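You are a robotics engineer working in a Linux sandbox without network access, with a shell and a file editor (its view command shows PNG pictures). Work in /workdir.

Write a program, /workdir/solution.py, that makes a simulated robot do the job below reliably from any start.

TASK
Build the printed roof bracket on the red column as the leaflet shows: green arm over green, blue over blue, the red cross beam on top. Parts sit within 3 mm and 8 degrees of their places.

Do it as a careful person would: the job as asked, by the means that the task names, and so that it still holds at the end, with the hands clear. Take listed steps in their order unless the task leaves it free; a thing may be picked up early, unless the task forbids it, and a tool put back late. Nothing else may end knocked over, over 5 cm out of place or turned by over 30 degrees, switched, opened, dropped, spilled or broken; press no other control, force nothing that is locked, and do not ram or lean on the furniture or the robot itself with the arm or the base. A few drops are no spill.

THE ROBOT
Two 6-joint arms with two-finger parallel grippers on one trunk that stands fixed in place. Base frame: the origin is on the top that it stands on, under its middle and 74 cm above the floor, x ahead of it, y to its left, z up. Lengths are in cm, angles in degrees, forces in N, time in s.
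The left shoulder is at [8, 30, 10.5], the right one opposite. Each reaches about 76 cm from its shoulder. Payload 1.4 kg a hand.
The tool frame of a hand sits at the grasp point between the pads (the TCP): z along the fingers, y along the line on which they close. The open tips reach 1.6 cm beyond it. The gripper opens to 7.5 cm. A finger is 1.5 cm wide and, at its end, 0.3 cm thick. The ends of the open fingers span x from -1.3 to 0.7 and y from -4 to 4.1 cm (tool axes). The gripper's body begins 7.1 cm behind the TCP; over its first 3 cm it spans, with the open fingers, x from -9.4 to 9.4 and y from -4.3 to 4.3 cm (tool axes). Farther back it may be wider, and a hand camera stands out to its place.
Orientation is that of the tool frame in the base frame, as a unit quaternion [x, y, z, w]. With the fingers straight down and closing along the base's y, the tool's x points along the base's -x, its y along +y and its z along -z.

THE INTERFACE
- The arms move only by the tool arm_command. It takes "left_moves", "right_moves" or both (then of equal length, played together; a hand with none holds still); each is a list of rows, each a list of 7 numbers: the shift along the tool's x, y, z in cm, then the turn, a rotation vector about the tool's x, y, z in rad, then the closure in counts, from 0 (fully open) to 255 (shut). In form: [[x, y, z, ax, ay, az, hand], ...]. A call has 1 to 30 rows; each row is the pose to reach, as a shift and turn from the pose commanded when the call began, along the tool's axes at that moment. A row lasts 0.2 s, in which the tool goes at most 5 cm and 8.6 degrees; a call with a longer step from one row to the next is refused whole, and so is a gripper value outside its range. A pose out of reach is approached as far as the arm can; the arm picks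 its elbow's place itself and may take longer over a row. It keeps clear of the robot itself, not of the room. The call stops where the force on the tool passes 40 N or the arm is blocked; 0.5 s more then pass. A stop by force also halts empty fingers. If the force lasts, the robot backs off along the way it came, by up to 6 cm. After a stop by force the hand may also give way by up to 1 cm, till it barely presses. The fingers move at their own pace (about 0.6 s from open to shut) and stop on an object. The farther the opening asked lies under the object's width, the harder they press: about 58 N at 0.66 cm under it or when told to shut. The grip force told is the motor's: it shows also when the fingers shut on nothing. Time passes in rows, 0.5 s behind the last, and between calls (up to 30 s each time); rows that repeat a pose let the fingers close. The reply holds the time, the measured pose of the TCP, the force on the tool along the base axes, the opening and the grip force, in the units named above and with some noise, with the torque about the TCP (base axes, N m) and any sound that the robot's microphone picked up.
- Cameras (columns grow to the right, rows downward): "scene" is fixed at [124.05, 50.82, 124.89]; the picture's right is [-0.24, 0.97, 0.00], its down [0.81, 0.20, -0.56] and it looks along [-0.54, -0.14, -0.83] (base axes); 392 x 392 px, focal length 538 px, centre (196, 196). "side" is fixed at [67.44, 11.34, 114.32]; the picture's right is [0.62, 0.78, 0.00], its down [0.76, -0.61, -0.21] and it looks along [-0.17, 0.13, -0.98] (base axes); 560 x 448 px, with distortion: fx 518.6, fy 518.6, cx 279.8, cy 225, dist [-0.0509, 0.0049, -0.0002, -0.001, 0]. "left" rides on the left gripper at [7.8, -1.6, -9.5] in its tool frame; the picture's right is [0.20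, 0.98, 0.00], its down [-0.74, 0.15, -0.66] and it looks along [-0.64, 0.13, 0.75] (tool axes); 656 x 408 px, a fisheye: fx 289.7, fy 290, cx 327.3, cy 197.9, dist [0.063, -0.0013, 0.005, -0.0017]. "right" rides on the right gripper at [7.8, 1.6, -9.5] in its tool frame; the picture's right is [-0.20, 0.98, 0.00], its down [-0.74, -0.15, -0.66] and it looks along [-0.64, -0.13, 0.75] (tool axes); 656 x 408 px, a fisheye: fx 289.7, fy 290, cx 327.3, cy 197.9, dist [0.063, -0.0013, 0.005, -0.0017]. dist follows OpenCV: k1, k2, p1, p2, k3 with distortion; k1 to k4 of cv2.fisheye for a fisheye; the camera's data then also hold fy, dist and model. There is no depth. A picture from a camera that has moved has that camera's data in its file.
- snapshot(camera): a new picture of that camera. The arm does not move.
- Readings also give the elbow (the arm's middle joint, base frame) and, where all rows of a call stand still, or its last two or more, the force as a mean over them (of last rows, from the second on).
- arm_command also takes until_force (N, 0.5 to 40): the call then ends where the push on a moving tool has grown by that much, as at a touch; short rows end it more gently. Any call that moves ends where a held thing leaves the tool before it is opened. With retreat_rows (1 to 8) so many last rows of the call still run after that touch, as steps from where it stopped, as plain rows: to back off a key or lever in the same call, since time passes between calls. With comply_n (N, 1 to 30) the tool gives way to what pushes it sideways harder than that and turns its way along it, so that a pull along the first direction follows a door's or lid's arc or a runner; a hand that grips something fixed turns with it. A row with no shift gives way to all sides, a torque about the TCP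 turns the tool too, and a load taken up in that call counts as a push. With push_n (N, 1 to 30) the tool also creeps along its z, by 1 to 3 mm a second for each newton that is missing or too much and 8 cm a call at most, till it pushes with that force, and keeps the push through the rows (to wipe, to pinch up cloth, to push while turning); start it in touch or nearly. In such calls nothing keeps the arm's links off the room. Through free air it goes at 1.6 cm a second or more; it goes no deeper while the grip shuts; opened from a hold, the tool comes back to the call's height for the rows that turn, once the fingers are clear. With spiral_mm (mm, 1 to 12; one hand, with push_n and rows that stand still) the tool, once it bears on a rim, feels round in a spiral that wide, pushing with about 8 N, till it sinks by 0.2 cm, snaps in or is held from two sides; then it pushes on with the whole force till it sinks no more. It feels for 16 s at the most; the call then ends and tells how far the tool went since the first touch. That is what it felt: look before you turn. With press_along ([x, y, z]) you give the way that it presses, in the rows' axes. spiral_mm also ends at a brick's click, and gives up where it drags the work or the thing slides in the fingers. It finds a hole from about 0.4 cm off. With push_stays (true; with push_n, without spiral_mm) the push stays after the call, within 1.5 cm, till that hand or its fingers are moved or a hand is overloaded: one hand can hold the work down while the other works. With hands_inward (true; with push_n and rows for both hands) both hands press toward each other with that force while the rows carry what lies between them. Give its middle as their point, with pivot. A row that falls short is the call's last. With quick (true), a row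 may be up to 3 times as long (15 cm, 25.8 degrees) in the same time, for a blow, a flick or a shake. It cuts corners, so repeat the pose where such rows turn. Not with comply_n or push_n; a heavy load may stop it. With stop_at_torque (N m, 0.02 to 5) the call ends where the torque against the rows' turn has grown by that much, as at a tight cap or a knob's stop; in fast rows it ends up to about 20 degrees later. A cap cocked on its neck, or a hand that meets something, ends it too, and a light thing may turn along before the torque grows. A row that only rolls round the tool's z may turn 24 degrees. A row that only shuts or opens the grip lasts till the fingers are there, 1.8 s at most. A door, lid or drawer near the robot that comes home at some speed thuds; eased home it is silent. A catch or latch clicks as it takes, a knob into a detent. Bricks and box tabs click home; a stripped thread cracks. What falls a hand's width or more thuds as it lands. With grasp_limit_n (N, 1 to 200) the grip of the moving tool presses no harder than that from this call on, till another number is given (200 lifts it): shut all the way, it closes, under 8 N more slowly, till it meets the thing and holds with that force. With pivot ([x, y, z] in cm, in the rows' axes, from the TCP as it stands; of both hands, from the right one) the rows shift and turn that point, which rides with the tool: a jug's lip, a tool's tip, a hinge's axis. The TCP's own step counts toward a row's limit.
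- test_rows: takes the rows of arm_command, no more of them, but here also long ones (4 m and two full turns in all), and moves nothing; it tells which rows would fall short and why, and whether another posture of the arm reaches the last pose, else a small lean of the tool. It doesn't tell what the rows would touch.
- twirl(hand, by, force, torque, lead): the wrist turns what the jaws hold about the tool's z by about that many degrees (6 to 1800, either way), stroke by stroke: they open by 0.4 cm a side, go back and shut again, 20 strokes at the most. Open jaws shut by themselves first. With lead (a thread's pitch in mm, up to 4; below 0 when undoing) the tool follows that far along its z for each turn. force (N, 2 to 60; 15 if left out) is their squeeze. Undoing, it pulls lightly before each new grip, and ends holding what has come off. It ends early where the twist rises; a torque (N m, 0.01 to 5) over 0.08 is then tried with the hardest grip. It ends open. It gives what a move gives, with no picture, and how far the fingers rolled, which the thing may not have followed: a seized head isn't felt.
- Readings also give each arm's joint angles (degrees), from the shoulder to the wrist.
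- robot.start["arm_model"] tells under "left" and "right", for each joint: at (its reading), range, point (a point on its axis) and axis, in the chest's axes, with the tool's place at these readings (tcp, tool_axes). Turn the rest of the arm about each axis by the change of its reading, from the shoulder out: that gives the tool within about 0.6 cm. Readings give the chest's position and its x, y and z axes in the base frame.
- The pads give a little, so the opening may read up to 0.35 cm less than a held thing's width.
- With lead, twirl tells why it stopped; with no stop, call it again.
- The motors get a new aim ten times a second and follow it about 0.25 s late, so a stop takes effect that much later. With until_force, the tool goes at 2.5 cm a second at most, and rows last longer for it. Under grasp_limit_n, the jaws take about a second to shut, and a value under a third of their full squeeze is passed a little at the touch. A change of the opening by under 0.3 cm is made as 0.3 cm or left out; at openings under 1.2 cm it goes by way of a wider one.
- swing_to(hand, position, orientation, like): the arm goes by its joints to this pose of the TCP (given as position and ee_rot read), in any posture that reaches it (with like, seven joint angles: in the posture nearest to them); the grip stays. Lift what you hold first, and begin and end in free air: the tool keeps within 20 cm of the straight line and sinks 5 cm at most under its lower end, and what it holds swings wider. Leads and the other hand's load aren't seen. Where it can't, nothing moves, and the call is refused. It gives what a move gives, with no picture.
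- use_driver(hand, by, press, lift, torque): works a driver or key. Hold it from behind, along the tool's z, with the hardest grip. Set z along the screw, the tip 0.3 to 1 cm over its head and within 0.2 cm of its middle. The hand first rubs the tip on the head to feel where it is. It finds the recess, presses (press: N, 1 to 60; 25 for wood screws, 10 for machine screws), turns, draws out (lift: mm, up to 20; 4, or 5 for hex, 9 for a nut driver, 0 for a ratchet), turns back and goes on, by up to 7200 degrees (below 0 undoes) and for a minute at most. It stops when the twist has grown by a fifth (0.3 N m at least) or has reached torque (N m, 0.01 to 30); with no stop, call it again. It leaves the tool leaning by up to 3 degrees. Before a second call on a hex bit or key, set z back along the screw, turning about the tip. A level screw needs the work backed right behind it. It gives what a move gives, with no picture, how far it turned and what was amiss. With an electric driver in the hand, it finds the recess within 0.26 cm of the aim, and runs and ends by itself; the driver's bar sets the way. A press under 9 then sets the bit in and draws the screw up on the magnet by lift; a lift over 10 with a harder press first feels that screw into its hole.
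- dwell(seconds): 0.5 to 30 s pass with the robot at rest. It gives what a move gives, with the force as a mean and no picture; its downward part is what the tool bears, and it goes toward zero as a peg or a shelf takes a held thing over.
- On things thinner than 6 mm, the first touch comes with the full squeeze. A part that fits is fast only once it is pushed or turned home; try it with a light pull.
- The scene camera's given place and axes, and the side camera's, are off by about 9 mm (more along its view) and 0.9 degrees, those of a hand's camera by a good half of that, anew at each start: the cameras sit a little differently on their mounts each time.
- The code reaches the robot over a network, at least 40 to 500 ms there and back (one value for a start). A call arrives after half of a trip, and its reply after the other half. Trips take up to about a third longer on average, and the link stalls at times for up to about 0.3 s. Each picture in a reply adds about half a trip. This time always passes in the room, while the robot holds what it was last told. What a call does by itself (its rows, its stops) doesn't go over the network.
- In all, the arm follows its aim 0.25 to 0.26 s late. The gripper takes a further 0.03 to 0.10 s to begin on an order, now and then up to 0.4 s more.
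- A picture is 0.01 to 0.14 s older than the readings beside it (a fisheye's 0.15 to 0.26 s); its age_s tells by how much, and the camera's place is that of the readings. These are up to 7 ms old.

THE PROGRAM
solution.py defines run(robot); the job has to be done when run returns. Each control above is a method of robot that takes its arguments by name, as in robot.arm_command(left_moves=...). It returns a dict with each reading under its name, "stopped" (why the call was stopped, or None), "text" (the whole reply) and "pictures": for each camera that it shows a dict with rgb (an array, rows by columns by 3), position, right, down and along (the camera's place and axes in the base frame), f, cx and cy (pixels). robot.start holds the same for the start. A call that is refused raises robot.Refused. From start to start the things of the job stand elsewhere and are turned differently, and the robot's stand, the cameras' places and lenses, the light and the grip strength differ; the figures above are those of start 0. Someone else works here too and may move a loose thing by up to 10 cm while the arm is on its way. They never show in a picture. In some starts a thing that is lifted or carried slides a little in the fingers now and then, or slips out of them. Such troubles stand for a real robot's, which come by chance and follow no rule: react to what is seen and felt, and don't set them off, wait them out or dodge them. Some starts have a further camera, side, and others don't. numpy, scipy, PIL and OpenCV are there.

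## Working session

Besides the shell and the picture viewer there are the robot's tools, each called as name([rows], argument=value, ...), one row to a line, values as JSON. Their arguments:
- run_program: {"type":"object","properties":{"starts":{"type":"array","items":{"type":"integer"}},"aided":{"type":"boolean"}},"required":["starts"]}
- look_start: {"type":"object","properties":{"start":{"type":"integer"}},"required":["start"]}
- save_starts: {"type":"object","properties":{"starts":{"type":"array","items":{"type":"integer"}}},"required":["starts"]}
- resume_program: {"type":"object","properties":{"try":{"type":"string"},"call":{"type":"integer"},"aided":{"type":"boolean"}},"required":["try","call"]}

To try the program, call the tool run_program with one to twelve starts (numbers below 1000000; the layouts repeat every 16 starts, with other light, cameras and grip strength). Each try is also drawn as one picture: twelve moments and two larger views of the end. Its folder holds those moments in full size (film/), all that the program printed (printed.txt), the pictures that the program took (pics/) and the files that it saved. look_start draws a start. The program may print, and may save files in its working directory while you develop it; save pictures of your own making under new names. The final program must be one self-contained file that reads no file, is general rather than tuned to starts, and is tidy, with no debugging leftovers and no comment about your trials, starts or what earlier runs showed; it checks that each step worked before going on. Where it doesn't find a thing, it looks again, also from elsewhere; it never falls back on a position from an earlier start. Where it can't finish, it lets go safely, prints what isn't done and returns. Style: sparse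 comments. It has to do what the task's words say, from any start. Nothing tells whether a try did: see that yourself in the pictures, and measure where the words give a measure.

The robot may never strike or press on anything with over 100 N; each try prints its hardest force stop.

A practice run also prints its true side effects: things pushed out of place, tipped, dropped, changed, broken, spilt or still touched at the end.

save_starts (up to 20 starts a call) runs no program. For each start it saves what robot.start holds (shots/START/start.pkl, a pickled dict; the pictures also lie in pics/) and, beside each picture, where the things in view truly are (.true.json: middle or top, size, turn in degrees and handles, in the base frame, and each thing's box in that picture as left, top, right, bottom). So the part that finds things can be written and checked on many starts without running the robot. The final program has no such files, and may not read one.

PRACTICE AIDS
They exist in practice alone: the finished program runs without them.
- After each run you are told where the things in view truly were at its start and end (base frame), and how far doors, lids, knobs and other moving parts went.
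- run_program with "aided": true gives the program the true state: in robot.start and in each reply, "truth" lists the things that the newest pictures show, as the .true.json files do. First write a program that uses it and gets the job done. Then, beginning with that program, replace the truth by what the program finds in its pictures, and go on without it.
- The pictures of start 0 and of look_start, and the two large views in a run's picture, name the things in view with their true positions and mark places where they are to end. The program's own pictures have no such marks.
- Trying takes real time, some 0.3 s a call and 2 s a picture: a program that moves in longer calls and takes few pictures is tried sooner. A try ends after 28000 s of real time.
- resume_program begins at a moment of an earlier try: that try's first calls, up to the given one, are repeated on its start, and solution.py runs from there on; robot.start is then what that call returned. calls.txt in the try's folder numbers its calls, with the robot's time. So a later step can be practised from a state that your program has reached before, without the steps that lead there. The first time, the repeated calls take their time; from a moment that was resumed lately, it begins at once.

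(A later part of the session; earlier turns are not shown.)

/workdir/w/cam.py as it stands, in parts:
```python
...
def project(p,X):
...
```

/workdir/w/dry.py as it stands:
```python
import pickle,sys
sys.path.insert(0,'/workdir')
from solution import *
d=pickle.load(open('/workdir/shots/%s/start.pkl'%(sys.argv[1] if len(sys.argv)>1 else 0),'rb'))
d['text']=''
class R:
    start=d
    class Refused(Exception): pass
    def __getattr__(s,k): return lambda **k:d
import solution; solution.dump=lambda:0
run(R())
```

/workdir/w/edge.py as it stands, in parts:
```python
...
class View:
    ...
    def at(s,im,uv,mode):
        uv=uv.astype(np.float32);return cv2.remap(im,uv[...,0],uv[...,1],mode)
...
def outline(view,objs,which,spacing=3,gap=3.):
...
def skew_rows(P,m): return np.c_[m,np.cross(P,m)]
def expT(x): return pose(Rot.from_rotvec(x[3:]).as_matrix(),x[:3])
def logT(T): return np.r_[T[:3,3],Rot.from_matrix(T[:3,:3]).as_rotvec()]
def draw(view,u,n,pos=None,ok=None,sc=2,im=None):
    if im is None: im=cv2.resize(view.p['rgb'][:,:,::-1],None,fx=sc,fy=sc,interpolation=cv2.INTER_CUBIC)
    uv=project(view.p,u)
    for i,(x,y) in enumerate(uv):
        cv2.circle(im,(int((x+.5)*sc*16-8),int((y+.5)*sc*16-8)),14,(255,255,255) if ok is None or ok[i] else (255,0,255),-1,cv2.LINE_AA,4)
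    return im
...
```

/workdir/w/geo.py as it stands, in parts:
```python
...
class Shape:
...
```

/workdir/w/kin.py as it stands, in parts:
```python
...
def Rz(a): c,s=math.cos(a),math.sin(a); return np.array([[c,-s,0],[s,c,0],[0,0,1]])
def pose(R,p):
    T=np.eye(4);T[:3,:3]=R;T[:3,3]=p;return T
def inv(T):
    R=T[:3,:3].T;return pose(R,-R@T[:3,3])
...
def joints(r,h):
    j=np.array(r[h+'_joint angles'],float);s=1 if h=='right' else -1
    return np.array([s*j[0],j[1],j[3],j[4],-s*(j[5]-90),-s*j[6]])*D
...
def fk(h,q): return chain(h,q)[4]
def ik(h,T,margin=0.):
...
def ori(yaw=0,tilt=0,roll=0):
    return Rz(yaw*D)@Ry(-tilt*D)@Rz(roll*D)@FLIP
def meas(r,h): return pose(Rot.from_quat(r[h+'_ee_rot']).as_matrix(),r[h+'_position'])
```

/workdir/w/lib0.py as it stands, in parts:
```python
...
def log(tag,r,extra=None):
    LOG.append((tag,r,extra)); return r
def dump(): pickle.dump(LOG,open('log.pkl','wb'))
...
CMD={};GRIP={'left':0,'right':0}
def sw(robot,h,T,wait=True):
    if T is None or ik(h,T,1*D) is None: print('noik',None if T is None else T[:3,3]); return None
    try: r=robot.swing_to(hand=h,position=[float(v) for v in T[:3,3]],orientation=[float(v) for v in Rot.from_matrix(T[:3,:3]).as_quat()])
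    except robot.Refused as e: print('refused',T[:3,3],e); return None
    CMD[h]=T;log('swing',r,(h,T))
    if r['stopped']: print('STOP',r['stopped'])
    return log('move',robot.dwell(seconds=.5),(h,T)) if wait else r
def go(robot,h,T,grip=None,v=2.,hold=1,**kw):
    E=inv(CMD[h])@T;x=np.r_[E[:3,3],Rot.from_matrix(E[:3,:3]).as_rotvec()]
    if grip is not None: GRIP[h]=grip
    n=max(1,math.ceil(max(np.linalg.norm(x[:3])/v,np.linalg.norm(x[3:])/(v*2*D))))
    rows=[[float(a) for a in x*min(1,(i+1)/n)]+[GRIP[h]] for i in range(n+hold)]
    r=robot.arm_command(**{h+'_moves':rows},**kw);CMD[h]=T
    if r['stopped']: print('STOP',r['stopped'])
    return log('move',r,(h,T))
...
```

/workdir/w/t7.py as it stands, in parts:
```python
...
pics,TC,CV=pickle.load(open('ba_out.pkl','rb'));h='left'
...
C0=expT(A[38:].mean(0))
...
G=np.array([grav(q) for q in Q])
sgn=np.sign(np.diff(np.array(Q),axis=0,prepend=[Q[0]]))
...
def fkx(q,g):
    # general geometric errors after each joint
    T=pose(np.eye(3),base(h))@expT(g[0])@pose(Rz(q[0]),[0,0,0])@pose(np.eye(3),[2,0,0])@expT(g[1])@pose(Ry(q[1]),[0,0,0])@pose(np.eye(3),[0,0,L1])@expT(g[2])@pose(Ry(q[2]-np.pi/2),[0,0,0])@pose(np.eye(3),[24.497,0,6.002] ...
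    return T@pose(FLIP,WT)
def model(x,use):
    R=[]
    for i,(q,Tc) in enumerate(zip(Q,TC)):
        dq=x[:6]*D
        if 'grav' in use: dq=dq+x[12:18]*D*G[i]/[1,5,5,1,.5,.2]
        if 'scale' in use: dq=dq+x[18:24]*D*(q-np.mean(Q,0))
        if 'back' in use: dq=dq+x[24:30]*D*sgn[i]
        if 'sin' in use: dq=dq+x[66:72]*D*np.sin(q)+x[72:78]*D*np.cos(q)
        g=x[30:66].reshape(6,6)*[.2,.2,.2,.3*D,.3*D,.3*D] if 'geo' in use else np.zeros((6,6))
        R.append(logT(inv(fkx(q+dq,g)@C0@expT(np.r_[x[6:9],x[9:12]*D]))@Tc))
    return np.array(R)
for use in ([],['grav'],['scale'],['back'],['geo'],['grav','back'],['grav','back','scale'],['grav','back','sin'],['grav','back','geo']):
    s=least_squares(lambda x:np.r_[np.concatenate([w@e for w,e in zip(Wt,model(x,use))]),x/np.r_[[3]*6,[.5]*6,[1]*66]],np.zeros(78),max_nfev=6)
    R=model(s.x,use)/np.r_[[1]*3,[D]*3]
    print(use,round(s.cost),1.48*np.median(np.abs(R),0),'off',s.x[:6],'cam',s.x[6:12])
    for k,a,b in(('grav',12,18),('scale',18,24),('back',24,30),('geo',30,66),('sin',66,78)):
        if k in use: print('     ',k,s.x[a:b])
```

```bash
cd /workdir/w; python3 - <<'E'
s=open('t7.py').read()
s=s[:s.index('def model')]+'''
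def model(x,use):
    R=[]
    g=np.zeros((6,6));g[0]=x[30:36]*[1,1,1,D,D,0]
    if 'len' in use: g[2,2]=x[36]*.2;g[3,0]=x[37]*.2;g[4,2]=x[38]*.2;g[1,0]=x[39]*.2;g[1,1]=x[40]*.2
    if 'tw' in use: g[1,3]=x[41]*.3*D;g[2,3]=x[42]*.3*D;g[2,5]=x[43]*.3*D;g[3,3]=x[44]*.3*D;g[3,5]=x[45]*.3*D;g[4,5]=x[46]*.3*D;g[5,4]=x[47]*.3*D
    for i,(q,Tc) in enumerate(zip(Q,TC)):
        dq=x[:6]*D
        if 'grav' in use: dq=dq+x[12:18]*D*G[i]/[1,5,5,1,.5,.2]
        if 'scale' in use: dq=dq+x[18:24]*D*(q-np.mean(Q,0))
        if 'back' in use: dq=dq+x[24:30]*D*sgn[i]
        if 'gsign' in use: dq=dq+x[48:54]*D*np.tanh(G[i]/.1)
        if 'sin' in use: dq=dq+x[66:72]*D*np.sin(2*q)+x[72:78]*D*np.cos(2*q)
        R.append(logT(inv(fkx(q+dq,g)@C0@expT(np.r_[x[6:9],x[9:12]*D]))@Tc))
    return np.array(R)
for use in ([],['grav'],['len'],['tw'],['scale'],['back'],['gsign'],['sin'],['grav','len'],['grav','back','scale'],['grav','back','len','tw','scale','sin']):
    s=least_squares(lambda x:np.r_[np.concatenate([w@e for w,e in zip(Wt,model(x,use))]),x/np.r_[[3]*6,[.5]*6,[1]*66]],np.zeros(78),max_nfev=4)
    R=model(s.x,use)/np.r_[[1]*3,[D]*3]
    print(use,round(s.cost),1.48*np.median(np.abs(R),0),'off',s.x[:6],'cam',s.x[6:12],'base',s.x[30:35])
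    for k,a,b in(('grav',12,18),('scale',18,24),('back',24,30),('len',36,41),('tw',41,48),('gsign',48,54),('sin',66,78)):
        if k in use: print('     ',k,s.x[a:b])
'''
open('t8.py','w').write(s)
E
time python3 t8.py
```

```text
[0.38 0.41 0.43 0.02 0.02 0.03] [0.17 0.21 0.14 0.01 0.01 0.01] [ 7.74 -1.82 -9.58 -0.6  -0.49  1.3 ]
[0.05 0.05 0.04 0.06 0.04 0.04]
[] 1358 [0.09 0.1  0.08 0.19 0.16 0.14] off [-0.23  1.6  -0.8   2.93  1.07 -2.43] cam [ 0.19  0.28 -0.91 -0.03  0.17  0.19] base [ 0.8  -0.27 -0.78  0.12 -1.62]
['grav'] 1194 [0.07 0.09 0.06 0.09 0.1  0.1 ] off [-0.26  0.52  0.51  3.14  1.06 -2.38] cam [ 0.18  0.15 -0.75 -0.11  0.19  0.21] base [ 0.93 -0.28 -0.8   0.16 -1.48]
      grav [ 0.   -0.3   1.2  -0.8  -0.72  0.  ]
['len'] 1267 [0.09 0.11 0.06 0.2  0.15 0.11] off [-0.19  1.44 -1.12  3.25  1.07 -2.31] cam [ 0.22  0.34 -0.93 -0.01  0.08  0.3 ] base [ 0.95 -0.25 -1.16  0.17 -1.49]
      len [ 0.39 -1.41  0.07  0.3  -0.46]
['tw'] 1330 [0.11 0.1  0.08 0.17 0.14 0.16] off [ 0.02  1.6  -0.83  2.89  0.95 -2.6 ] cam [ 0.19  0.28 -0.91 -0.05  0.15  0.18] base [ 0.79 -0.26 -0.79  0.1  -1.61]
      tw [ 1.04  0.35 -0.61 -0.31 -0.75  1.08  0.26]
['scale'] 1212 [0.08 0.07 0.07 0.17 0.11 0.09] off [-0.25  0.96 -1.15  3.83  1.09 -2.11] cam [ 0.24  0.19 -0.77 -0.04 -0.    0.41] base [ 0.9  -0.29 -1.04  0.15 -1.51]
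      scale [-0.01  0.6   0.09 -0.42 -0.45 -0.01]
['back'] 1317 [0.1  0.09 0.07 0.19 0.12 0.12] off [-0.2   1.59 -0.84  2.97  1.07 -2.44] cam [ 0.18  0.28 -0.9  -0.03  0.17  0.19] base [ 0.78 -0.28 -0.79  0.12 -1.62]
      back [-0.07 -0.   -0.02 -0.02 -0.01  0.01]
['gsign'] 1320 [0.09 0.09 0.08 0.15 0.11 0.14] off [-0.23  1.43 -0.54  2.65  1.04 -2.42] cam [ 0.18  0.17 -0.82 -0.11  0.18  0.2 ] base [ 0.8  -0.26 -0.56  0.14 -1.62]
      gsign [ 0.   -0.17  0.06 -0.2  -0.19  0.  ]
['sin'] 1144 [0.08 0.07 0.07 0.15 0.12 0.11] off [-0.22  1.25 -1.31  3.93  1.06 -1.52] cam [ 0.38  0.22 -0.78 -0.05 -0.41  0.87] base [ 0.88 -0.3  -1.03  0.15 -1.52]
      sin [-0.02  0.24 -0.23 -0.12 -0.25  0.05 -0.03 -0.51 -0.11  0.16  0.02  0.01]
['grav', 'len'] 1157 [0.08 0.09 0.06 0.1  0.1  0.1 ] off [-0.22  0.5   0.51  3.34  1.06 -2.01] cam [ 0.28  0.21 -0.8  -0.11 -0.09  0.51] base [ 0.97 -0.24 -1.07  0.17 -1.47]
      grav [-0.   -0.26  1.35 -0.86 -0.63  0.  ]
      len [ 0.39 -1.27 -0.35  0.99 -0.46]
['grav', 'back', 'scale'] 1115 [0.07 0.07 0.06 0.08 0.09 0.09] off [-0.25  2.21 -0.2   2.78  1.08 -1.93] cam [ 0.27  0.1  -0.69 -0.12 -0.1   0.54] base [ 0.93 -0.29 -0.59  0.14 -1.48]
      grav [ 0.    0.8   0.29 -1.18 -0.2  -0.  ]
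      scale [ 0.06  1.8   0.19  0.46 -0.47  0.  ]
      back [-0.05 -0.02 -0.03 -0.01 -0.02 -0.  ]
['grav', 'back', 'len', 'tw', 'scale', 'sin'] 949 [0.07 0.07 0.05 0.11 0.11 0.12] off [ 0.03  1.37 -0.62  2.92  0.95 -1.68] cam [ 0.36  0.19 -0.77 -0.15 -0.3   0.77] base [ 1.06 -0.25 -0.73  0.17 -1.48]
      grav [ 0.    0.18  0.29 -1.42 -0.22 -0.  ]
      scale [ 0.32 -0.2  -0.43  0.69 -0.19 -0.05]
      back [-0.06 -0.01  0.    0.02 -0.02 -0.01]
      len [-0.57 -1.12 -0.37  0.5  -0.73]
      tw [ 0.46  0.16 -0.48  0.17 -0.54  0.4   0.63]
      sin [-0.05  0.64 -0.76 -0.13 -0.06  0.08 -0.08 -0.67 -0.14 -0.   -0.02  0.02]
real	0m31.794s
user	0m35.281s
sys	0m0.084s
```

```bash
cd /workdir
cat w/kin.py w/lib0.py > solution.py; cat >> solution.py <<'E'
def run(robot):
    h='left';rng=np.random.default_rng(0)
    T=pose(ori(0,0)@Rz(0),[40,26,14])
    T=pose(ori(40,28),[44,22,17]);q0=ik(h,T);print(q0/D)
    sw(robot,h,T);q=q0.copy()
    for k in range(70):
        if k<24: q=q+D*.15*(1 if k<8 or k>=20 else -1)*np.array([1,1,-1,1,1,1])
        else: q=q0+(q-q0)*.7+rng.normal(size=6)*D*(.35 if k<55 else 1.2)
        go(robot,h,fk(h,q),hold=0 if k%2 else 1)
        if k%10==9: log('dwell',robot.dwell(seconds=2),(h,CMD[h]))
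    dump()
E
python3 w/dry.py
```

```text
[-16.73324462  17.12454163  74.92609811  71.68936479  23.11246854
  53.386945  ]
```

run_program(starts=[0,1], aided=true)

```text
start 0: the program ran to its end; ended at 99 s after 79 calls; force stops 0; side effects: none; picture: runs/008_start0/film.png
truly, at the start (base frame, cm): column base middle [45.7, 35.3, 4.1], turned 47.0 degrees; cap block middle [27.4, -5.2, 1.5], turned -67.0 degrees; short green arm middle [42.2, 10.0, 1.6], turned 160.0 degrees; short blue arm middle [55.7, 22.5, 1.6], turned 134.0 degrees; bearing block middle [22.0, 7.1, 1.1], turned -74.0 degrees; bearing block middle [34.0, 7.7, 1.1], turned -26.0 degrees; bearing block middle [47.1, 21.4, 1.1], turned -22.0 degrees; bearing block middle [30.7, 33.3, 1.1], turned -31.0 degrees; long green arm middle [19.4, 22.6, 1.6], turned 25.0 degrees; long blue arm middle [32.1, 19.0, 1.6], turned 59.0 degrees; bearing block middle [57.2, 27.9, 1.1], turned -170.0 degrees; bearing block middle [33.8, 44.2, 1.1], turned 157.0 degrees; bearing block middle [74.4, 36.8, 1.1], turned 119.0 degrees; bearing block middle [71.3, 32.4, 1.1], turned 58.0 degrees; cross beam middle [61.1, 51.3, 1.0], turned 85.0 degrees; leaflet middle [27.0, 60.3, 13.3], turned 46.0 degrees
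truly, at the end (base frame, cm): column base middle [45.7, 35.3, 4.1], turned 47.0 degrees; cap block middle [27.4, -5.2, 1.5], turned -67.0 degrees; short green arm middle [42.2, 10.0, 1.6], turned 160.0 degrees; short blue arm middle [55.7, 22.5, 1.6], turned 134.0 degrees; bearing block middle [22.0, 7.1, 1.1], turned -74.0 degrees; bearing block middle [34.0, 7.7, 1.1], turned -26.0 degrees; bearing block middle [47.1, 21.4, 1.1], turned -22.0 degrees; bearing block middle [30.7, 33.3, 1.1], turned -31.0 degrees; long green arm middle [19.4, 22.6, 1.6], turned 25.0 degrees; long blue arm middle [32.1, 19.0, 1.6], turned 59.0 degrees; bearing block middle [57.2, 27.9, 1.1], turned -170.0 degrees; bearing block middle [33.8, 44.2, 1.1], turned 157.0 degrees; bearing block middle [74.4, 36.8, 1.1], turned 119.0 degrees; bearing block middle [71.3, 32.4, 1.1], turned 58.0 degrees; cross beam middle [61.1, 51.3, 1.0], turned 85.0 degrees; leaflet middle [27.0, 60.3, 13.3], turned 46.0 degrees
[-16.73324462  17.12454163  74.92609811  71.68936479  23.11246854
  53.386945  ]

start 1: the program ran to its end; ended at 115 s after 79 calls; force stops 0; side effects: none; picture: runs/008_start1/film.png
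truly, at the start (base frame, cm): column base middle [44.8, 28.0, 4.1], turned 48.0 degrees; cap block middle [21.2, -3.0, 1.5], turned 172.0 degrees; short green arm middle [36.7, 10.6, 1.6], turned -144.0 degrees; short blue arm middle [44.3, 5.4, 1.6], turned 24.0 degrees; bearing block middle [31.5, 0.6, 1.1], turned -105.0 degrees; bearing block middle [58.6, 10.9, 1.1], turned 137.0 degrees; bearing block middle [50.8, 2.0, 1.1], turned -176.0 degrees; bearing block middle [37.6, 41.2, 1.1], turned -94.0 degrees; long green arm middle [26.9, 14.7, 1.6], turned -132.0 degrees; long blue arm middle [25.9, 27.7, 1.6], turned 46.0 degrees; bearing block middle [57.5, 19.7, 1.1], turned 138.0 degrees; bearing block middle [63.6, 21.2, 1.1], turned -38.0 degrees; bearing block middle [50.3, 13.2, 1.1], turned 141.0 degrees; bearing block middle [75.0, 29.9, 1.1], turned -57.0 degrees; cross beam middle [61.5, 46.6, 1.0], turned 95.0 degrees; leaflet middle [27.1, 54.7, 13.3], turned 41.0 degrees
truly, at the end (base frame, cm): column base middle [44.8, 28.0, 4.1], turned 48.0 degrees; cap block middle [21.2, -3.0, 1.5], turned 172.0 degrees; short green arm middle [36.7, 10.6, 1.6], turned -144.0 degrees; short blue arm middle [44.3, 5.4, 1.6], turned 24.0 degrees; bearing block middle [31.5, 0.6, 1.1], turned -105.0 degrees; bearing block middle [58.6, 10.9, 1.1], turned 137.0 degrees; bearing block middle [50.8, 2.0, 1.1], turned -176.0 degrees; bearing block middle [37.6, 41.2, 1.1], turned -94.0 degrees; long green arm middle [26.9, 14.7, 1.6], turned -132.0 degrees; long blue arm middle [25.9, 27.7, 1.6], turned 46.0 degrees; bearing block middle [57.5, 19.7, 1.1], turned 138.0 degrees; bearing block middle [63.6, 21.2, 1.1], turned -38.0 degrees; bearing block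 middle [50.3, 13.2, 1.1], turned 141.0 degrees; bearing block middle [75.0, 29.9, 1.1], turned -57.0 degrees; cross beam middle [61.5, 46.6, 1.0], turned 95.0 degrees; leaflet middle [27.1, 54.7, 13.3], turned 41.0 degrees
[-16.73324462  17.12454163  74.92609811  71.68936479  23.11246854
  53.386945  ]
```

```bash
cd /workdir/w; python3 -c "import matplotlib; print(matplotlib.__version__)"; cat > t9.py <<'E'
import pickle,sys
from kin import *
np.set_printoptions(precision=2,suppress=True,linewidth=190)
h='left'
def jac(h,q):
    T=fk(h,q);J=np.zeros((6,6))
    for i in range(6):
        T2=fk(h,q+1e-5*np.eye(6)[i]);J[:3,i]=(T2[:3,3]-T[:3,3])/1e-5;J[3:,i]=Rot.from_matrix(T2[:3,:3]@T[:3,:3].T).as_rotvec()/1e-5
    return J
def best(r):
    q=joints(r,h);T=fk(h,q);M=meas(r,h);e=np.r_[M[:3,3]-T[:3,3],Rot.from_matrix(M[:3,:3]@T[:3,:3].T).as_rotvec()]
    W=1/np.r_[[.012]*3,[.0012]*3];A=np.vstack([jac(h,q)*W[:,None],np.eye(6)/(.04*D)])
    return q+np.linalg.lstsq(A,np.r_[e*W,np.zeros(6)],rcond=None)[0]
if __name__=='__main__':
  for s in (0,1):
    L=pickle.load(open(f'../runs/008_start{s}/log.pkl','rb'))
    q0=ik(h,L[0][2][1]);E=[]
    for k,(t,r,(hh,T)) in enumerate(L):
        qc=ik(h,T);qm=best(r);E.append((qm-qc)/D)
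        if s==0 and k<46: print(t[0],(qc-q0)/D,(qm-q0)/D,(qm-qc)/D,np.array(r['left_position'])-T[:3,3])
    E=np.array(E);print(E.min(0),E.max(0))
E
python3 t9.py
```

```text
s [0. 0. 0. 0. 0. 0.] [-0.04  0.06  0.37 -0.3  -0.2  -0.18] [-0.04  0.06  0.37 -0.3  -0.2  -0.18] [-0.02 -0.07 -0.21]
m [0. 0. 0. 0. 0. 0.] [ 0.01  0.08  0.31 -0.27 -0.22 -0.19] [ 0.01  0.08  0.31 -0.27 -0.22 -0.19] [-0.01 -0.05 -0.2 ]
m [ 0.15  0.15 -0.15  0.15  0.15  0.15] [ 0.11  0.11  0.19 -0.   -0.2   0.11] [-0.04 -0.04  0.34 -0.15 -0.35 -0.04] [-0.08 -0.11 -0.16]
m [ 0.3  0.3 -0.3  0.3  0.3  0.3] [0.12 0.08 0.19 0.02 0.41 0.38] [-0.18 -0.22  0.49 -0.28  0.11  0.08] [-0.08 -0.07 -0.08]
m [ 0.45  0.45 -0.45  0.45  0.45  0.45] [0.27 0.07 0.16 0.11 0.41 0.62] [-0.18 -0.38  0.61 -0.34 -0.04  0.17] [-0.11 -0.11 -0.04]
m [ 0.6  0.6 -0.6  0.6  0.6  0.6] [0.56 0.08 0.16 0.12 0.4  0.4 ] [-0.04 -0.52  0.76 -0.48 -0.2  -0.2 ] [-0.12 -0.04 -0.02]
m [ 0.75  0.75 -0.75  0.75  0.75  0.75] [ 0.53  0.4  -0.21  0.42  0.78  0.7 ] [-0.22 -0.35  0.54 -0.33  0.03 -0.05] [-0.1  -0.11 -0.02]
m [ 0.9  0.9 -0.9  0.9  0.9  0.9] [ 0.73  0.38 -0.33  0.51  0.69  1.  ] [-0.17 -0.52  0.57 -0.39 -0.21  0.1 ] [-0.1  -0.16  0.07]
m [ 1.05  1.05 -1.05  1.05  1.05  1.05] [ 0.9   1.2  -1.31  1.29  0.86  1.02] [-0.15  0.15 -0.26  0.24 -0.19 -0.03] [-0.03 -0.16  0.  ]
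m [ 1.2  1.2 -1.2  1.2  1.2  1.2] [ 1.19  1.18 -1.12  1.11  0.85  0.93] [-0.01 -0.02  0.08 -0.09 -0.35 -0.27] [-0.03 -0.1  -0.05]
m [ 1.05  1.05 -1.05  1.05  1.05  1.05] [ 1.09  1.21 -1.11  1.1   0.86  0.93] [ 0.04  0.16 -0.06  0.05 -0.19 -0.12] [ 0.01 -0.03 -0.09]
m [ 0.9  0.9 -0.9  0.9  0.9  0.9] [ 0.97  0.99 -0.61  0.71  0.9   0.94] [ 0.07  0.09  0.29 -0.19 -0.    0.04] [ 0.01  0.04 -0.19]
d [ 0.9  0.9 -0.9  0.9  0.9  0.9] [ 0.94  1.05 -0.63  0.73  0.9   1.  ] [ 0.04  0.15  0.27 -0.17  0.    0.1 ] [ 0.01  0.02 -0.22]
m [ 0.75  0.75 -0.75  0.75  0.75  0.75] [ 1.03  0.92 -0.62  0.6   0.69  0.71] [ 0.28  0.17  0.13 -0.15 -0.06 -0.04] [ 0.08  0.16 -0.16]
m [ 0.6  0.6 -0.6  0.6  0.6  0.6] [ 0.83  0.97 -0.61  0.62  0.71  0.81] [ 0.23  0.37 -0.01  0.02  0.11  0.21] [ 0.08  0.16 -0.23]
m [ 0.45  0.45 -0.45  0.45  0.45  0.45] [ 0.61  0.59 -0.19  0.13  0.59  0.5 ] [ 0.16  0.14  0.26 -0.32  0.14  0.05] [ 0.09  0.12 -0.2 ]
m [ 0.3  0.3 -0.3  0.3  0.3  0.3] [ 0.56  0.58 -0.19  0.13  0.18  0.12] [ 0.26  0.28  0.11 -0.17 -0.12 -0.18] [ 0.08  0.14 -0.23]
m [ 0.15  0.15 -0.15  0.15  0.15  0.15] [ 0.51  0.58 -0.2   0.13  0.17  0.21] [ 0.36  0.43 -0.05 -0.02  0.02  0.06] [ 0.12  0.22 -0.25]
m [-0. -0.  0.  0.  0.  0.] [ 0.06  0.38  0.08 -0.08  0.3   0.04] [ 0.06  0.38  0.08 -0.08  0.3   0.04] [ 0.08  0.11 -0.26]
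m [-0.15 -0.15  0.15 -0.15 -0.15 -0.15] [ 0.14  0.38 -0.12  0.02 -0.2  -0.29] [ 0.29  0.53 -0.27  0.17 -0.05 -0.14] [ 0.1   0.16 -0.22]
m [-0.3 -0.3  0.3 -0.3 -0.3 -0.3] [ 0.12 -0.12  0.27 -0.49 -0.4  -0.59] [ 0.42  0.18 -0.03 -0.19 -0.1  -0.29] [ 0.15  0.23 -0.09]
m [-0.45 -0.45  0.45 -0.45 -0.45 -0.45] [-0.15 -0.12  0.29 -0.48 -0.39 -0.39] [ 0.3   0.33 -0.16 -0.03  0.06  0.06] [ 0.15  0.19 -0.13]
m [-0.6 -0.6  0.6 -0.6 -0.6 -0.6] [-0.44 -0.13  0.28 -0.47 -0.38 -0.51] [ 0.16  0.47 -0.32  0.13  0.22  0.09] [ 0.14  0.14 -0.13]
d [-0.6 -0.6  0.6 -0.6 -0.6 -0.6] [-0.44 -0.13  0.28 -0.47 -0.38 -0.51] [ 0.16  0.47 -0.32  0.13  0.22  0.09] [ 0.14  0.14 -0.13]
m [-0.45 -0.45  0.45 -0.45 -0.45 -0.45] [-0.31 -0.18  0.54 -0.58 -0.41 -0.58] [ 0.14  0.27  0.09 -0.13  0.04 -0.13] [ 0.07  0.09 -0.2 ]
m [-0.3 -0.3  0.3 -0.3 -0.3 -0.3] [-0.34 -0.1   0.28 -0.12 -0.31 -0.07] [-0.04  0.2  -0.02  0.18 -0.01  0.23] [-0.03 -0.03 -0.14]
m [-0.15 -0.15  0.15 -0.15 -0.15 -0.15] [-0.19 -0.14  0.28 -0.17 -0.33 -0.18] [-0.04  0.01  0.13 -0.02 -0.18 -0.03] [-0.06 -0.07 -0.08]
m [-0. -0.  0.  0.  0.  0.] [-0.04 -0.    0.06 -0.03 -0.32  0.03] [-0.04 -0.    0.06 -0.03 -0.32  0.03] [-0.03 -0.11 -0.05]
m [ 0.04 -0.05  0.22  0.04 -0.19  0.13] [-0.04 -0.    0.29 -0.18 -0.3  -0.  ] [-0.08  0.05  0.06 -0.22 -0.12 -0.13] [ 0.05 -0.1  -0.05]
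m [ 0.49  0.3  -0.09 -0.42 -0.35  0.1 ] [ 0.33  0.12  0.13 -0.29 -0.31 -0.01] [-0.16 -0.18  0.22  0.13  0.04 -0.11] [-0.17 -0.04  0.  ]
m [-0.47  0.13 -0.5  -0.55 -0.44 -0.04] [-0.24  0.17 -0.34 -0.61 -0.41  0.02] [ 0.23  0.04  0.15 -0.06  0.02  0.06] [ 0.02  0.16 -0.1 ]
m [-0.19  0.46 -0.39  0.09 -0.54  0.1 ] [-0.19  0.3  -0.4   0.01 -0.44  0.01] [-0.   -0.16 -0.   -0.08  0.09 -0.09] [0.01 0.02 0.11]
m [ 0.19  0.35 -0.54 -0.26 -0.54  0.14] [-0.09  0.19 -0.22 -0.4  -0.53  0.11] [-0.27 -0.16  0.31 -0.15  0.01 -0.04] [-0.09 -0.16 -0.04]
m [-0.22  0.17 -0.43  0.01 -0.3   0.23] [-0.23  0.14 -0.36  0.   -0.49  0.4 ] [-0.01 -0.03  0.07 -0.01 -0.19  0.18] [-0.03 -0.06 -0.02]
d [-0.22  0.17 -0.43  0.01 -0.3   0.23] [-0.18  0.17 -0.35  0.   -0.52  0.4 ] [ 0.04 -0.    0.08 -0.01 -0.22  0.17] [-0.02 -0.04 -0.05]
m [-0.39  0.08 -0.03  0.53 -0.65  0.69] [-0.34 -0.09  0.4   0.31 -0.6   0.62] [ 0.04 -0.17  0.43 -0.21  0.05 -0.07] [-0.06  0.07 -0.09]
m [0.2  0.33 0.07 0.26 0.05 1.17] [-0.09 -0.14  0.83 -0.13  0.09  1.1 ] [-0.29 -0.47  0.75 -0.39  0.04 -0.06] [-0.17 -0.14 -0.05]
m [ 0.77  0.69  0.18 -0.24  0.04  1.05] [ 0.55  0.    0.7  -0.48  0.11  1.01] [-0.22 -0.69  0.53 -0.24  0.07 -0.04] [-0.17 -0.08  0.19]
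m [ 0.09  0.62  0.27  0.08 -0.39  0.5 ] [ 0.2   0.17  0.71 -0.35 -0.42  0.52] [ 0.11 -0.45  0.43 -0.43 -0.03  0.02] [-0.01  0.06  0.1 ]
m [-0.09  0.03  0.8  -0.12 -0.16  0.26] [-0.17  0.09  0.79 -0.17 -0.11  0.52] [-0.08  0.07 -0.01 -0.04  0.05  0.26] [ 0.03 -0.06 -0.03]
m [ 0.49  0.48  0.78 -0.86 -0.09  0.42] [ 0.31  0.39  0.73 -0.44 -0.13  0.43] [-0.18 -0.09 -0.05  0.42 -0.04  0.01] [-0.17 -0.09  0.06]
m [ 0.7   0.12  1.19 -1.06 -0.3   0.62] [ 0.52  0.22  1.13 -1.02 -0.12  0.53] [-0.17  0.1  -0.06  0.04  0.18 -0.09] [-0.01 -0.06 -0.03]
m [ 0.5   0.78  0.9  -0.96 -0.34  0.05] [ 0.55  0.24  1.26 -1.17 -0.38  0.1 ] [ 0.05 -0.55  0.37 -0.2  -0.04  0.04] [-0.09  0.05  0.18]
m [-0.09  0.77  0.83 -0.22 -0.5   0.63] [ 0.05  0.15  1.67 -0.57 -0.41  0.71] [ 0.15 -0.62  0.84 -0.35  0.1   0.08] [-0.16  0.18  0.01]
m [-0.17  1.09  0.43 -0.41 -0.26  0.8 ] [-0.14  0.66  0.76 -0.41 -0.32  0.82] [ 0.03 -0.43  0.33  0.   -0.05  0.02] [-0.15  0.05  0.11]
d [-0.17  1.09  0.43 -0.41 -0.26  0.8 ] [-0.08  0.69  0.76 -0.4  -0.33  0.84] [ 0.09 -0.4   0.33  0.01 -0.07  0.04] [-0.14  0.07  0.09]
[-0.29 -0.71 -0.75 -0.7  -0.43 -0.36] [0.44 0.61 1.06 0.53 0.3  0.35]
[-0.38 -0.43 -0.75 -0.38 -0.45 -0.45] [0.25 0.65 0.64 0.57 0.36 0.47]Traceback (most recent call last):
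  File "<string>", line 1, in <module>
    import matplotlib; print(matplotlib.__version__)
    ^^^^^^^^^^^^^^^^^
ModuleNotFoundError: No module named 'matplotlib'
```

```bash
cd /workdir; cat w/kin.py w/lib0.py > solution.py; cat >> solution.py <<'E'
def path(robot,h,Ts,tag,**kw):
    Ci=inv(CMD[h]);rows=[]
    for T in Ts:
        E=Ci@T;rows.append([float(a) for a in np.r_[E[:3,3],Rot.from_matrix(E[:3,:3]).as_rotvec()]]+[GRIP[h]])
    r=robot.arm_command(**{h+'_moves':rows},**kw);CMD[h]=Ts[-1];r.pop('truth',0)
    return log(tag,r,(h,Ts[-1]))
def sh(T,d): T=T.copy();T[:3,3]+=d;return T
def run(robot):
    h='left';rng=np.random.default_rng(0)
    T=pose(ori(40,28),[44,22,17]);q0=ik(h,T)
    sw(robot,h,T)
    for k in range(12): path(robot,h,[T],'same1')
    for k in range(6): path(robot,h,[T]*10,'same10')
    for k in range(12):
        path(robot,h,[sh(T,rng.normal(size=3)*1.2)],'away');path(robot,h,[T,T],'back')
    for k in range(12):
        path(robot,h,[sh(T,rng.normal(size=3)*1.2)],'away');path(robot,h,[T]*10,'backlong')
    for k in range(12):
        path(robot,h,[sh(T,rng.normal(size=3)*1.2)],'away')
        w=np.array([.5,.8,-.8,.6,.4,.4])*D
        path(robot,h,[T]+[fk(h,q0+w*a) for a in (1,1,-.85,-.85,.7,.7,-.55,-.55,.4,.4,-.2,0)],'dither')
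    for k in range(12):
        path(robot,h,[sh(T,rng.normal(size=3)*1.2)],'away');path(robot,h,[sh(T,[0,0,1.5])]*2+[sh(T,[0,0,1.5-.25*i]) for i in range(1,7)],'above')
    for k in range(8):
        path(robot,h,[sh(T,rng.normal(size=3)*1.2)],'away');r=path(robot,h,[T,T],'cl0')
        for i in range(5):
            r=path(robot,h,[sh(CMD[h],.8*(T[:3,3]-r['left_position']))],'cl%d'%(i+1))
    dump()
E
python3 w/dry.py
```

```text
(no output)
```

run_program(starts=[1], aided=true)

```text
start 1: the program ran to its end; ended at 287 s after 172 calls; force stops 0; side effects: none; picture: runs/009_start1/film.png
truly, at the start (base frame, cm): column base middle [44.8, 28.0, 4.1], turned 48.0 degrees; cap block middle [21.2, -3.0, 1.5], turned 172.0 degrees; short green arm middle [36.7, 10.6, 1.6], turned -144.0 degrees; short blue arm middle [44.3, 5.4, 1.6], turned 24.0 degrees; bearing block middle [31.5, 0.6, 1.1], turned -105.0 degrees; bearing block middle [58.6, 10.9, 1.1], turned 137.0 degrees; bearing block middle [50.8, 2.0, 1.1], turned -176.0 degrees; bearing block middle [37.6, 41.2, 1.1], turned -94.0 degrees; long green arm middle [26.9, 14.7, 1.6], turned -132.0 degrees; long blue arm middle [25.9, 27.7, 1.6], turned 46.0 degrees; bearing block middle [57.5, 19.7, 1.1], turned 138.0 degrees; bearing block middle [63.6, 21.2, 1.1], turned -38.0 degrees; bearing block middle [50.3, 13.2, 1.1], turned 141.0 degrees; bearing block middle [75.0, 29.9, 1.1], turned -57.0 degrees; cross beam middle [61.5, 46.6, 1.0], turned 95.0 degrees; leaflet middle [27.1, 54.7, 13.3], turned 41.0 degrees
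truly, at the end (base frame, cm): column base middle [44.8, 28.0, 4.1], turned 48.0 degrees; cap block middle [21.2, -3.0, 1.5], turned 172.0 degrees; short green arm middle [36.7, 10.6, 1.6], turned -144.0 degrees; short blue arm middle [44.3, 5.4, 1.6], turned 24.0 degrees; bearing block middle [31.5, 0.6, 1.1], turned -105.0 degrees; bearing block middle [58.6, 10.9, 1.1], turned 137.0 degrees; bearing block middle [50.8, 2.0, 1.1], turned -176.0 degrees; bearing block middle [37.6, 41.2, 1.1], turned -94.0 degrees; long green arm middle [26.9, 14.7, 1.6], turned -132.0 degrees; long blue arm middle [25.9, 27.7, 1.6], turned 46.0 degrees; bearing block middle [57.5, 19.7, 1.1], turned 138.0 degrees; bearing block middle [63.6, 21.2, 1.1], turned -38.0 degrees; bearing block middle [50.3, 13.2, 1.1], turned 141.0 degrees; bearing block middle [75.0, 29.9, 1.1], turned -57.0 degrees; cross beam middle [61.5, 46.6, 1.0], turned 95.0 degrees; leaflet middle [27.1, 54.7, 13.3], turned 41.0 degrees
```

```bash
cd /workdir/w; cat > t10.py <<'E'
from t9 import *
L=pickle.load(open(f'../runs/009_start1/log.pkl','rb'));T0=L[0][2][1];q0=ik(h,T0);G={}
for t,r,(hh,T) in L: G.setdefault(t,[]).append(np.r_[(np.array(r['left_position'])-T0[:3,3])*10,(best(r)-q0)/D])
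for t,v in G.items():
    v=np.array(v)
    if t in('same1','same10'): print(t);print(v)
    if t!='away': print(t,'mean',v.mean(0),'sd',v.std(0))
E
python3 t10.py
```

```text
swing mean [-0.2  -0.5  -2.3   0.    0.2   0.18 -0.12 -0.23 -0.37] sd [0. 0. 0. 0. 0. 0. 0. 0. 0.]
move mean [-0.1  -0.1  -2.3   0.05  0.21  0.18 -0.11 -0.22 -0.38] sd [0. 0. 0. 0. 0. 0. 0. 0. 0.]
same1
[[-0.1  -0.1  -2.3   0.05  0.21  0.18 -0.11 -0.22 -0.38]
 [-0.1  -0.1  -2.3   0.05  0.21  0.18 -0.11 -0.22 -0.38]
 [-0.1  -0.1  -2.3   0.05  0.21  0.18 -0.11 -0.22 -0.38]
 [-0.1  -0.1  -2.3   0.05  0.21  0.18 -0.11 -0.22 -0.38]
 [-0.1  -0.1  -2.3   0.05  0.21  0.18 -0.11 -0.22 -0.38]
 [-0.1  -0.1  -2.3   0.05  0.21  0.18 -0.11 -0.22 -0.38]
 [-0.1  -0.1  -2.3   0.05  0.21  0.18 -0.11 -0.22 -0.38]
 [-0.1  -0.1  -2.3   0.05  0.21  0.18 -0.11 -0.22 -0.38]
 [-0.1  -0.1  -2.3   0.05  0.21  0.18 -0.11 -0.22 -0.38]
 [-0.1  -0.1  -2.3   0.05  0.21  0.18 -0.11 -0.22 -0.38]
 [-0.1  -0.1  -2.3   0.05  0.21  0.18 -0.11 -0.22 -0.38]
 [-0.1  -0.1  -2.3   0.05  0.21  0.18 -0.11 -0.22 -0.38]]
same1 mean [-0.1  -0.1  -2.3   0.05  0.21  0.18 -0.11 -0.22 -0.38] sd [0. 0. 0. 0. 0. 0. 0. 0. 0.]
same10
[[-0.1  -0.1  -2.3   0.05  0.21  0.18 -0.11 -0.22 -0.38]
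 [-0.1  -0.1  -2.3   0.05  0.21  0.18 -0.11 -0.22 -0.38]
 [-0.1  -0.1  -2.3   0.05  0.21  0.18 -0.11 -0.22 -0.38]
 [-0.1  -0.1  -2.3   0.05  0.21  0.18 -0.11 -0.22 -0.38]
 [-0.1  -0.1  -2.2   0.05  0.2   0.17 -0.11 -0.22 -0.38]
 [-0.1  -0.1  -2.2   0.05  0.2   0.17 -0.11 -0.22 -0.38]]
same10 mean [-0.1  -0.1  -2.27  0.05  0.21  0.17 -0.11 -0.22 -0.38] sd [0.   0.   0.05 0.   0.   0.   0.   0.   0.  ]
back mean [-0.32  0.35 -0.48  0.03 -0.02  0.13 -0.04 -0.02 -0.18] sd [0.87 1.21 1.15 0.18 0.37 0.34 0.26 0.12 0.18]
backlong mean [-0.41 -0.22 -0.25 -0.05  0.07 -0.06  0.14 -0.02 -0.07] sd [1.07 0.9  1.83 0.15 0.34 0.29 0.19 0.13 0.18]
dither mean [-0.28 -0.12 -0.12 -0.01 -0.03  0.05  0.   -0.05 -0.03] sd [0.52 0.38 0.58 0.09 0.11 0.12 0.14 0.12 0.14]
above mean [ 0.04 -0.29 -1.27  0.01  0.35 -0.24  0.23 -0.15 -0.17] sd [0.29 0.72 0.39 0.12 0.1  0.16 0.12 0.1  0.13]
cl0 mean [-0.35 -0.22 -0.14 -0.04 -0.08  0.13 -0.06 -0.03 -0.08] sd [0.78 0.63 1.74 0.06 0.36 0.39 0.19 0.07 0.08]
cl1 mean [ 0.01 -0.04 -0.23  0.    0.08 -0.07  0.05 -0.03 -0.11] sd [0.4  0.21 1.01 0.04 0.25 0.21 0.19 0.07 0.06]
cl2 mean [-0.04 -0.06 -0.09 -0.01  0.07 -0.09  0.07 -0.03 -0.13] sd [0.39 0.25 0.7  0.04 0.21 0.3  0.3  0.06 0.05]
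cl3 mean [ 0.1   0.   -0.29  0.01  0.12 -0.11  0.07 -0.03 -0.13] sd [0.39 0.32 1.3  0.04 0.18 0.45 0.34 0.06 0.05]
cl4 mean [ 0.2   0.15  0.44  0.04  0.12 -0.26  0.18 -0.03 -0.16] sd [0.39 0.26 0.9  0.03 0.19 0.42 0.35 0.06 0.04]
cl5 mean [ 0.    0.07 -0.07  0.02  0.1  -0.13  0.11 -0.03 -0.15] sd [0.41 0.34 0.57 0.04 0.16 0.28 0.27 0.06 0.05]
```

```bash
cd /workdir/w
cat > fin.py <<'E'
import pickle,sys
from edge import *
np.set_printoptions(precision=2,suppress=True,linewidth=170)
Z=[1.6,1.45,0,-2,-4.3]
P0=dict(f0=.25,f1=.35,f2=.5,f3=.7,f4=.9,b0=-.5,b1=-.7,b2=-2.1,b3=-4.2,b4=-8,t0=.2,t1=.3,t2=.6,t3=1.3,t4=2.2,y0=0,y4=0,u2=.5,u3=.9,u4=1.6)
def fing(p,g,side):
    sec=[np.array([[x,side*(g/2+y),z] for x,y in((p[f'f{i}'],yi),(p[f'b{i}'],yi),(p[f'f{i}'],p[f't{i}']),(p[f'b{i}'],p.get(f'u{i}',p[f't{i}'])))]) for i,z in enumerate(Z) for yi in [p['y0']+(p['y4']-p['y0'])*(1.6-z)/5.9]]
    return [np.vstack(sec[i:i+2]) for i in range(len(Z)-1)]
def both(p,g): return fing(p,g,1)+fing(p,g,-1)
def nominal(h):
    s=1 if h=='left' else -1
    R=np.array([[.203*s,.979,0],[-.738,.153*s,-.657],[-.643,.133*s,.754]]).T;U,_,V=np.linalg.svd(R)
    return pose(U@V,[7.8,-1.73*s,-9.5])
def dark(view,u,n,reach):
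    s=np.arange(-reach-3,reach+3.01,.5);ar=np.arange(len(u))
    pr=view.at(view.img,project(view.p,u[:,None]+(s/view.f)[:,None]*n[:,None]),cv2.INTER_LINEAR).max(2)
    c=np.arange(6,len(s)-6);sc=np.log(pr[:,c+3]+5)-np.log(pr[:,c-3]+5)-np.maximum(pr[:,c-5]-95,0)/30
    j=(sc*(1-.3*(s[c]/(reach+.5))**2)).argmax(1);ok=sc[ar,j]>.35;pos=s[c[j]];w=np.arange(-2.5,2.51,.5)
    for it in range(3):
        pr=(view.at(view.img,project(view.p,u[:,None]+((pos[:,None]+w)/view.f)[...,None]*n[:,None]),cv2.INTER_LINEAR)/255)**2.2
        pr=pr.sum(2);a=pr[:,:2].mean(1);b=pr[:,-2:].mean(1);be=(pr-a[:,None])/(b-a+1e-6)[:,None]
        pos=pos+np.clip((.5-be[:,2:-2]).sum(1)*.5,-1,1)
    return pos,ok
if __name__=='__main__':
    data=[];mounts=[]
    for s in range(16):
        d=pickle.load(open(f'../shots/{s}/start.pkl','rb'))
        for h in('left','right'): data.append((View(d['pictures'][h]),len(mounts),d[h+'_finger_gap']));mounts.append(nominal(h))
    S,_=pickle.load(open('s7.pkl','rb'))
    for e,p,r in S:
        if e=='left' and (r['left_finger_gap']<7 or len(data)<36) and not 2.5<r['left_finger_gap']<3.5: data.append((View(p),0,r['left_finger_gap']))
    print([round(d[2],1) for d in data[32:]])
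    M0=list(mounts);par=dict(P0);names=list(P0);NS=len(names);N=NS+6*32
    for reach in (25,25,15,8,5,3,2,2,2,2):
        H=np.zeros((N,N));Js=[];rs=[];ims=[];cache={}
        for view,mi,g in data:
            g=round(g,1)
            if g not in cache:
                sh=Shape(both(par,g));cache[g]=sh,np.stack([(np.vstack(both({**par,nm:par[nm]+1e-3},g))-sh.V)/1e-3 for nm in names],-1)
            sh,dv=cache[g];T=inv(mounts[mi])
            own,idx,u,n,d,me=outline(view,[(sh,7,T)],[0],spacing=2)
            k=sh.P[idx,2]>-4.1;idx,u,n,d=idx[k],u[k],n[k],d[k]
            pos,ok=dark(view,u,n,reach)
            if reach==2: ims.append(draw(view,u,n,pos,ok))
            idx,u,n,d,pos=[a[ok] for a in(idx,u,n,d,pos)]
            m=(n-u*(pos/view.f)[:,None])*(view.f/d)[:,None];J=np.zeros((len(u),N))
            J[:,NS+6*mi:NS+6*mi+6]=-skew_rows(u*d[:,None],m)
            J[:,:NS]=np.einsum('ni,nij->nj',m@T[:3,:3],dv[sh.a[idx]]*(1-sh.t[idx,None])+dv[sh.b[idx]]*sh.t[idx,None])
            Js.append(J);rs.append(-pos)
        J=np.vstack(Js);r0=np.concatenate(rs)
        sg=np.r_[[.03 if n=='y0' else .2 for n in names],np.tile([.3,.3,.5,.4*D,.4*D,.4*D],32)]
        if reach>8: sg[:NS]=.003
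        e=np.r_[[par[n]-P0[n] for n in names],np.concatenate([logT(inv(a)@b) for a,b in zip(M0,mounts)])];x=np.zeros(N)
        for k in range(6):
            r=r0+J@x;w=1/(1+(r/(.3*reach))**2)/max(1,reach/2)**2/2
            x=-np.linalg.solve(J.T@(J*w[:,None])+np.diag(sg**-2.),J.T@(w*r0)+e/sg**2)
        for i,nm in enumerate(names): par[nm]+=x[i]
        mounts=[T@expT(x[NS+6*i:][:6]) for i,T in enumerate(mounts)]
    print(len(r),np.median(np.abs(r))*1.48,{k:round(float(v),2) for k,v in par.items()})
    E=np.array([logT(inv(a)@b) for a,b in zip(M0,mounts)])/np.r_[1,1,1,D,D,D];print(E[0],E[0::2].mean(0),E[1::2].mean(0),E.std(0),np.abs(E).max(0))
    cv2.imwrite('a.png',np.vstack([np.hstack([ims[i][240:760,230:1160] for i in r]) for r in((34,3),(36,len(ims)-1))]))
E
time python3 fin.py
```

```text
[7.5, 7.5, 7.5, 7.5, 5.1, 5.1, 0.0, 0.0, 0.0, 0.0, 0.0]
8797 0.28927190363197053 {'f0': 0.54, 'f1': 0.52, 'f2': 0.43, 'f3': 0.52, 'f4': 0.5, 'b0': -0.5, 'b1': -0.76, 'b2': -2.31, 'b3': -4.05, 'b4': -6.13, 't0': 0.19, 't1': 0.28, 't2': 0.55, 't3': 1.08, 't4': 2.1, 'y0': -0.08, 'y4': 0.25, 'u2': 0.5, 'u3': 0.9, 'u4': 1.6}
[ 0.11  0.2  -0.4   0.13 -0.07  0.53] [ 0.18  0.08  0.41 -0.04  0.07  0.19] [-0.1   0.08  0.3   0.04  0.21 -0.13] [0.32 0.26 0.64 0.16 0.21 0.33] [0.63 0.57 1.43 0.37 0.57 0.74]
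real	0m4.364s
user	0m5.620s
sys	0m0.620s
```

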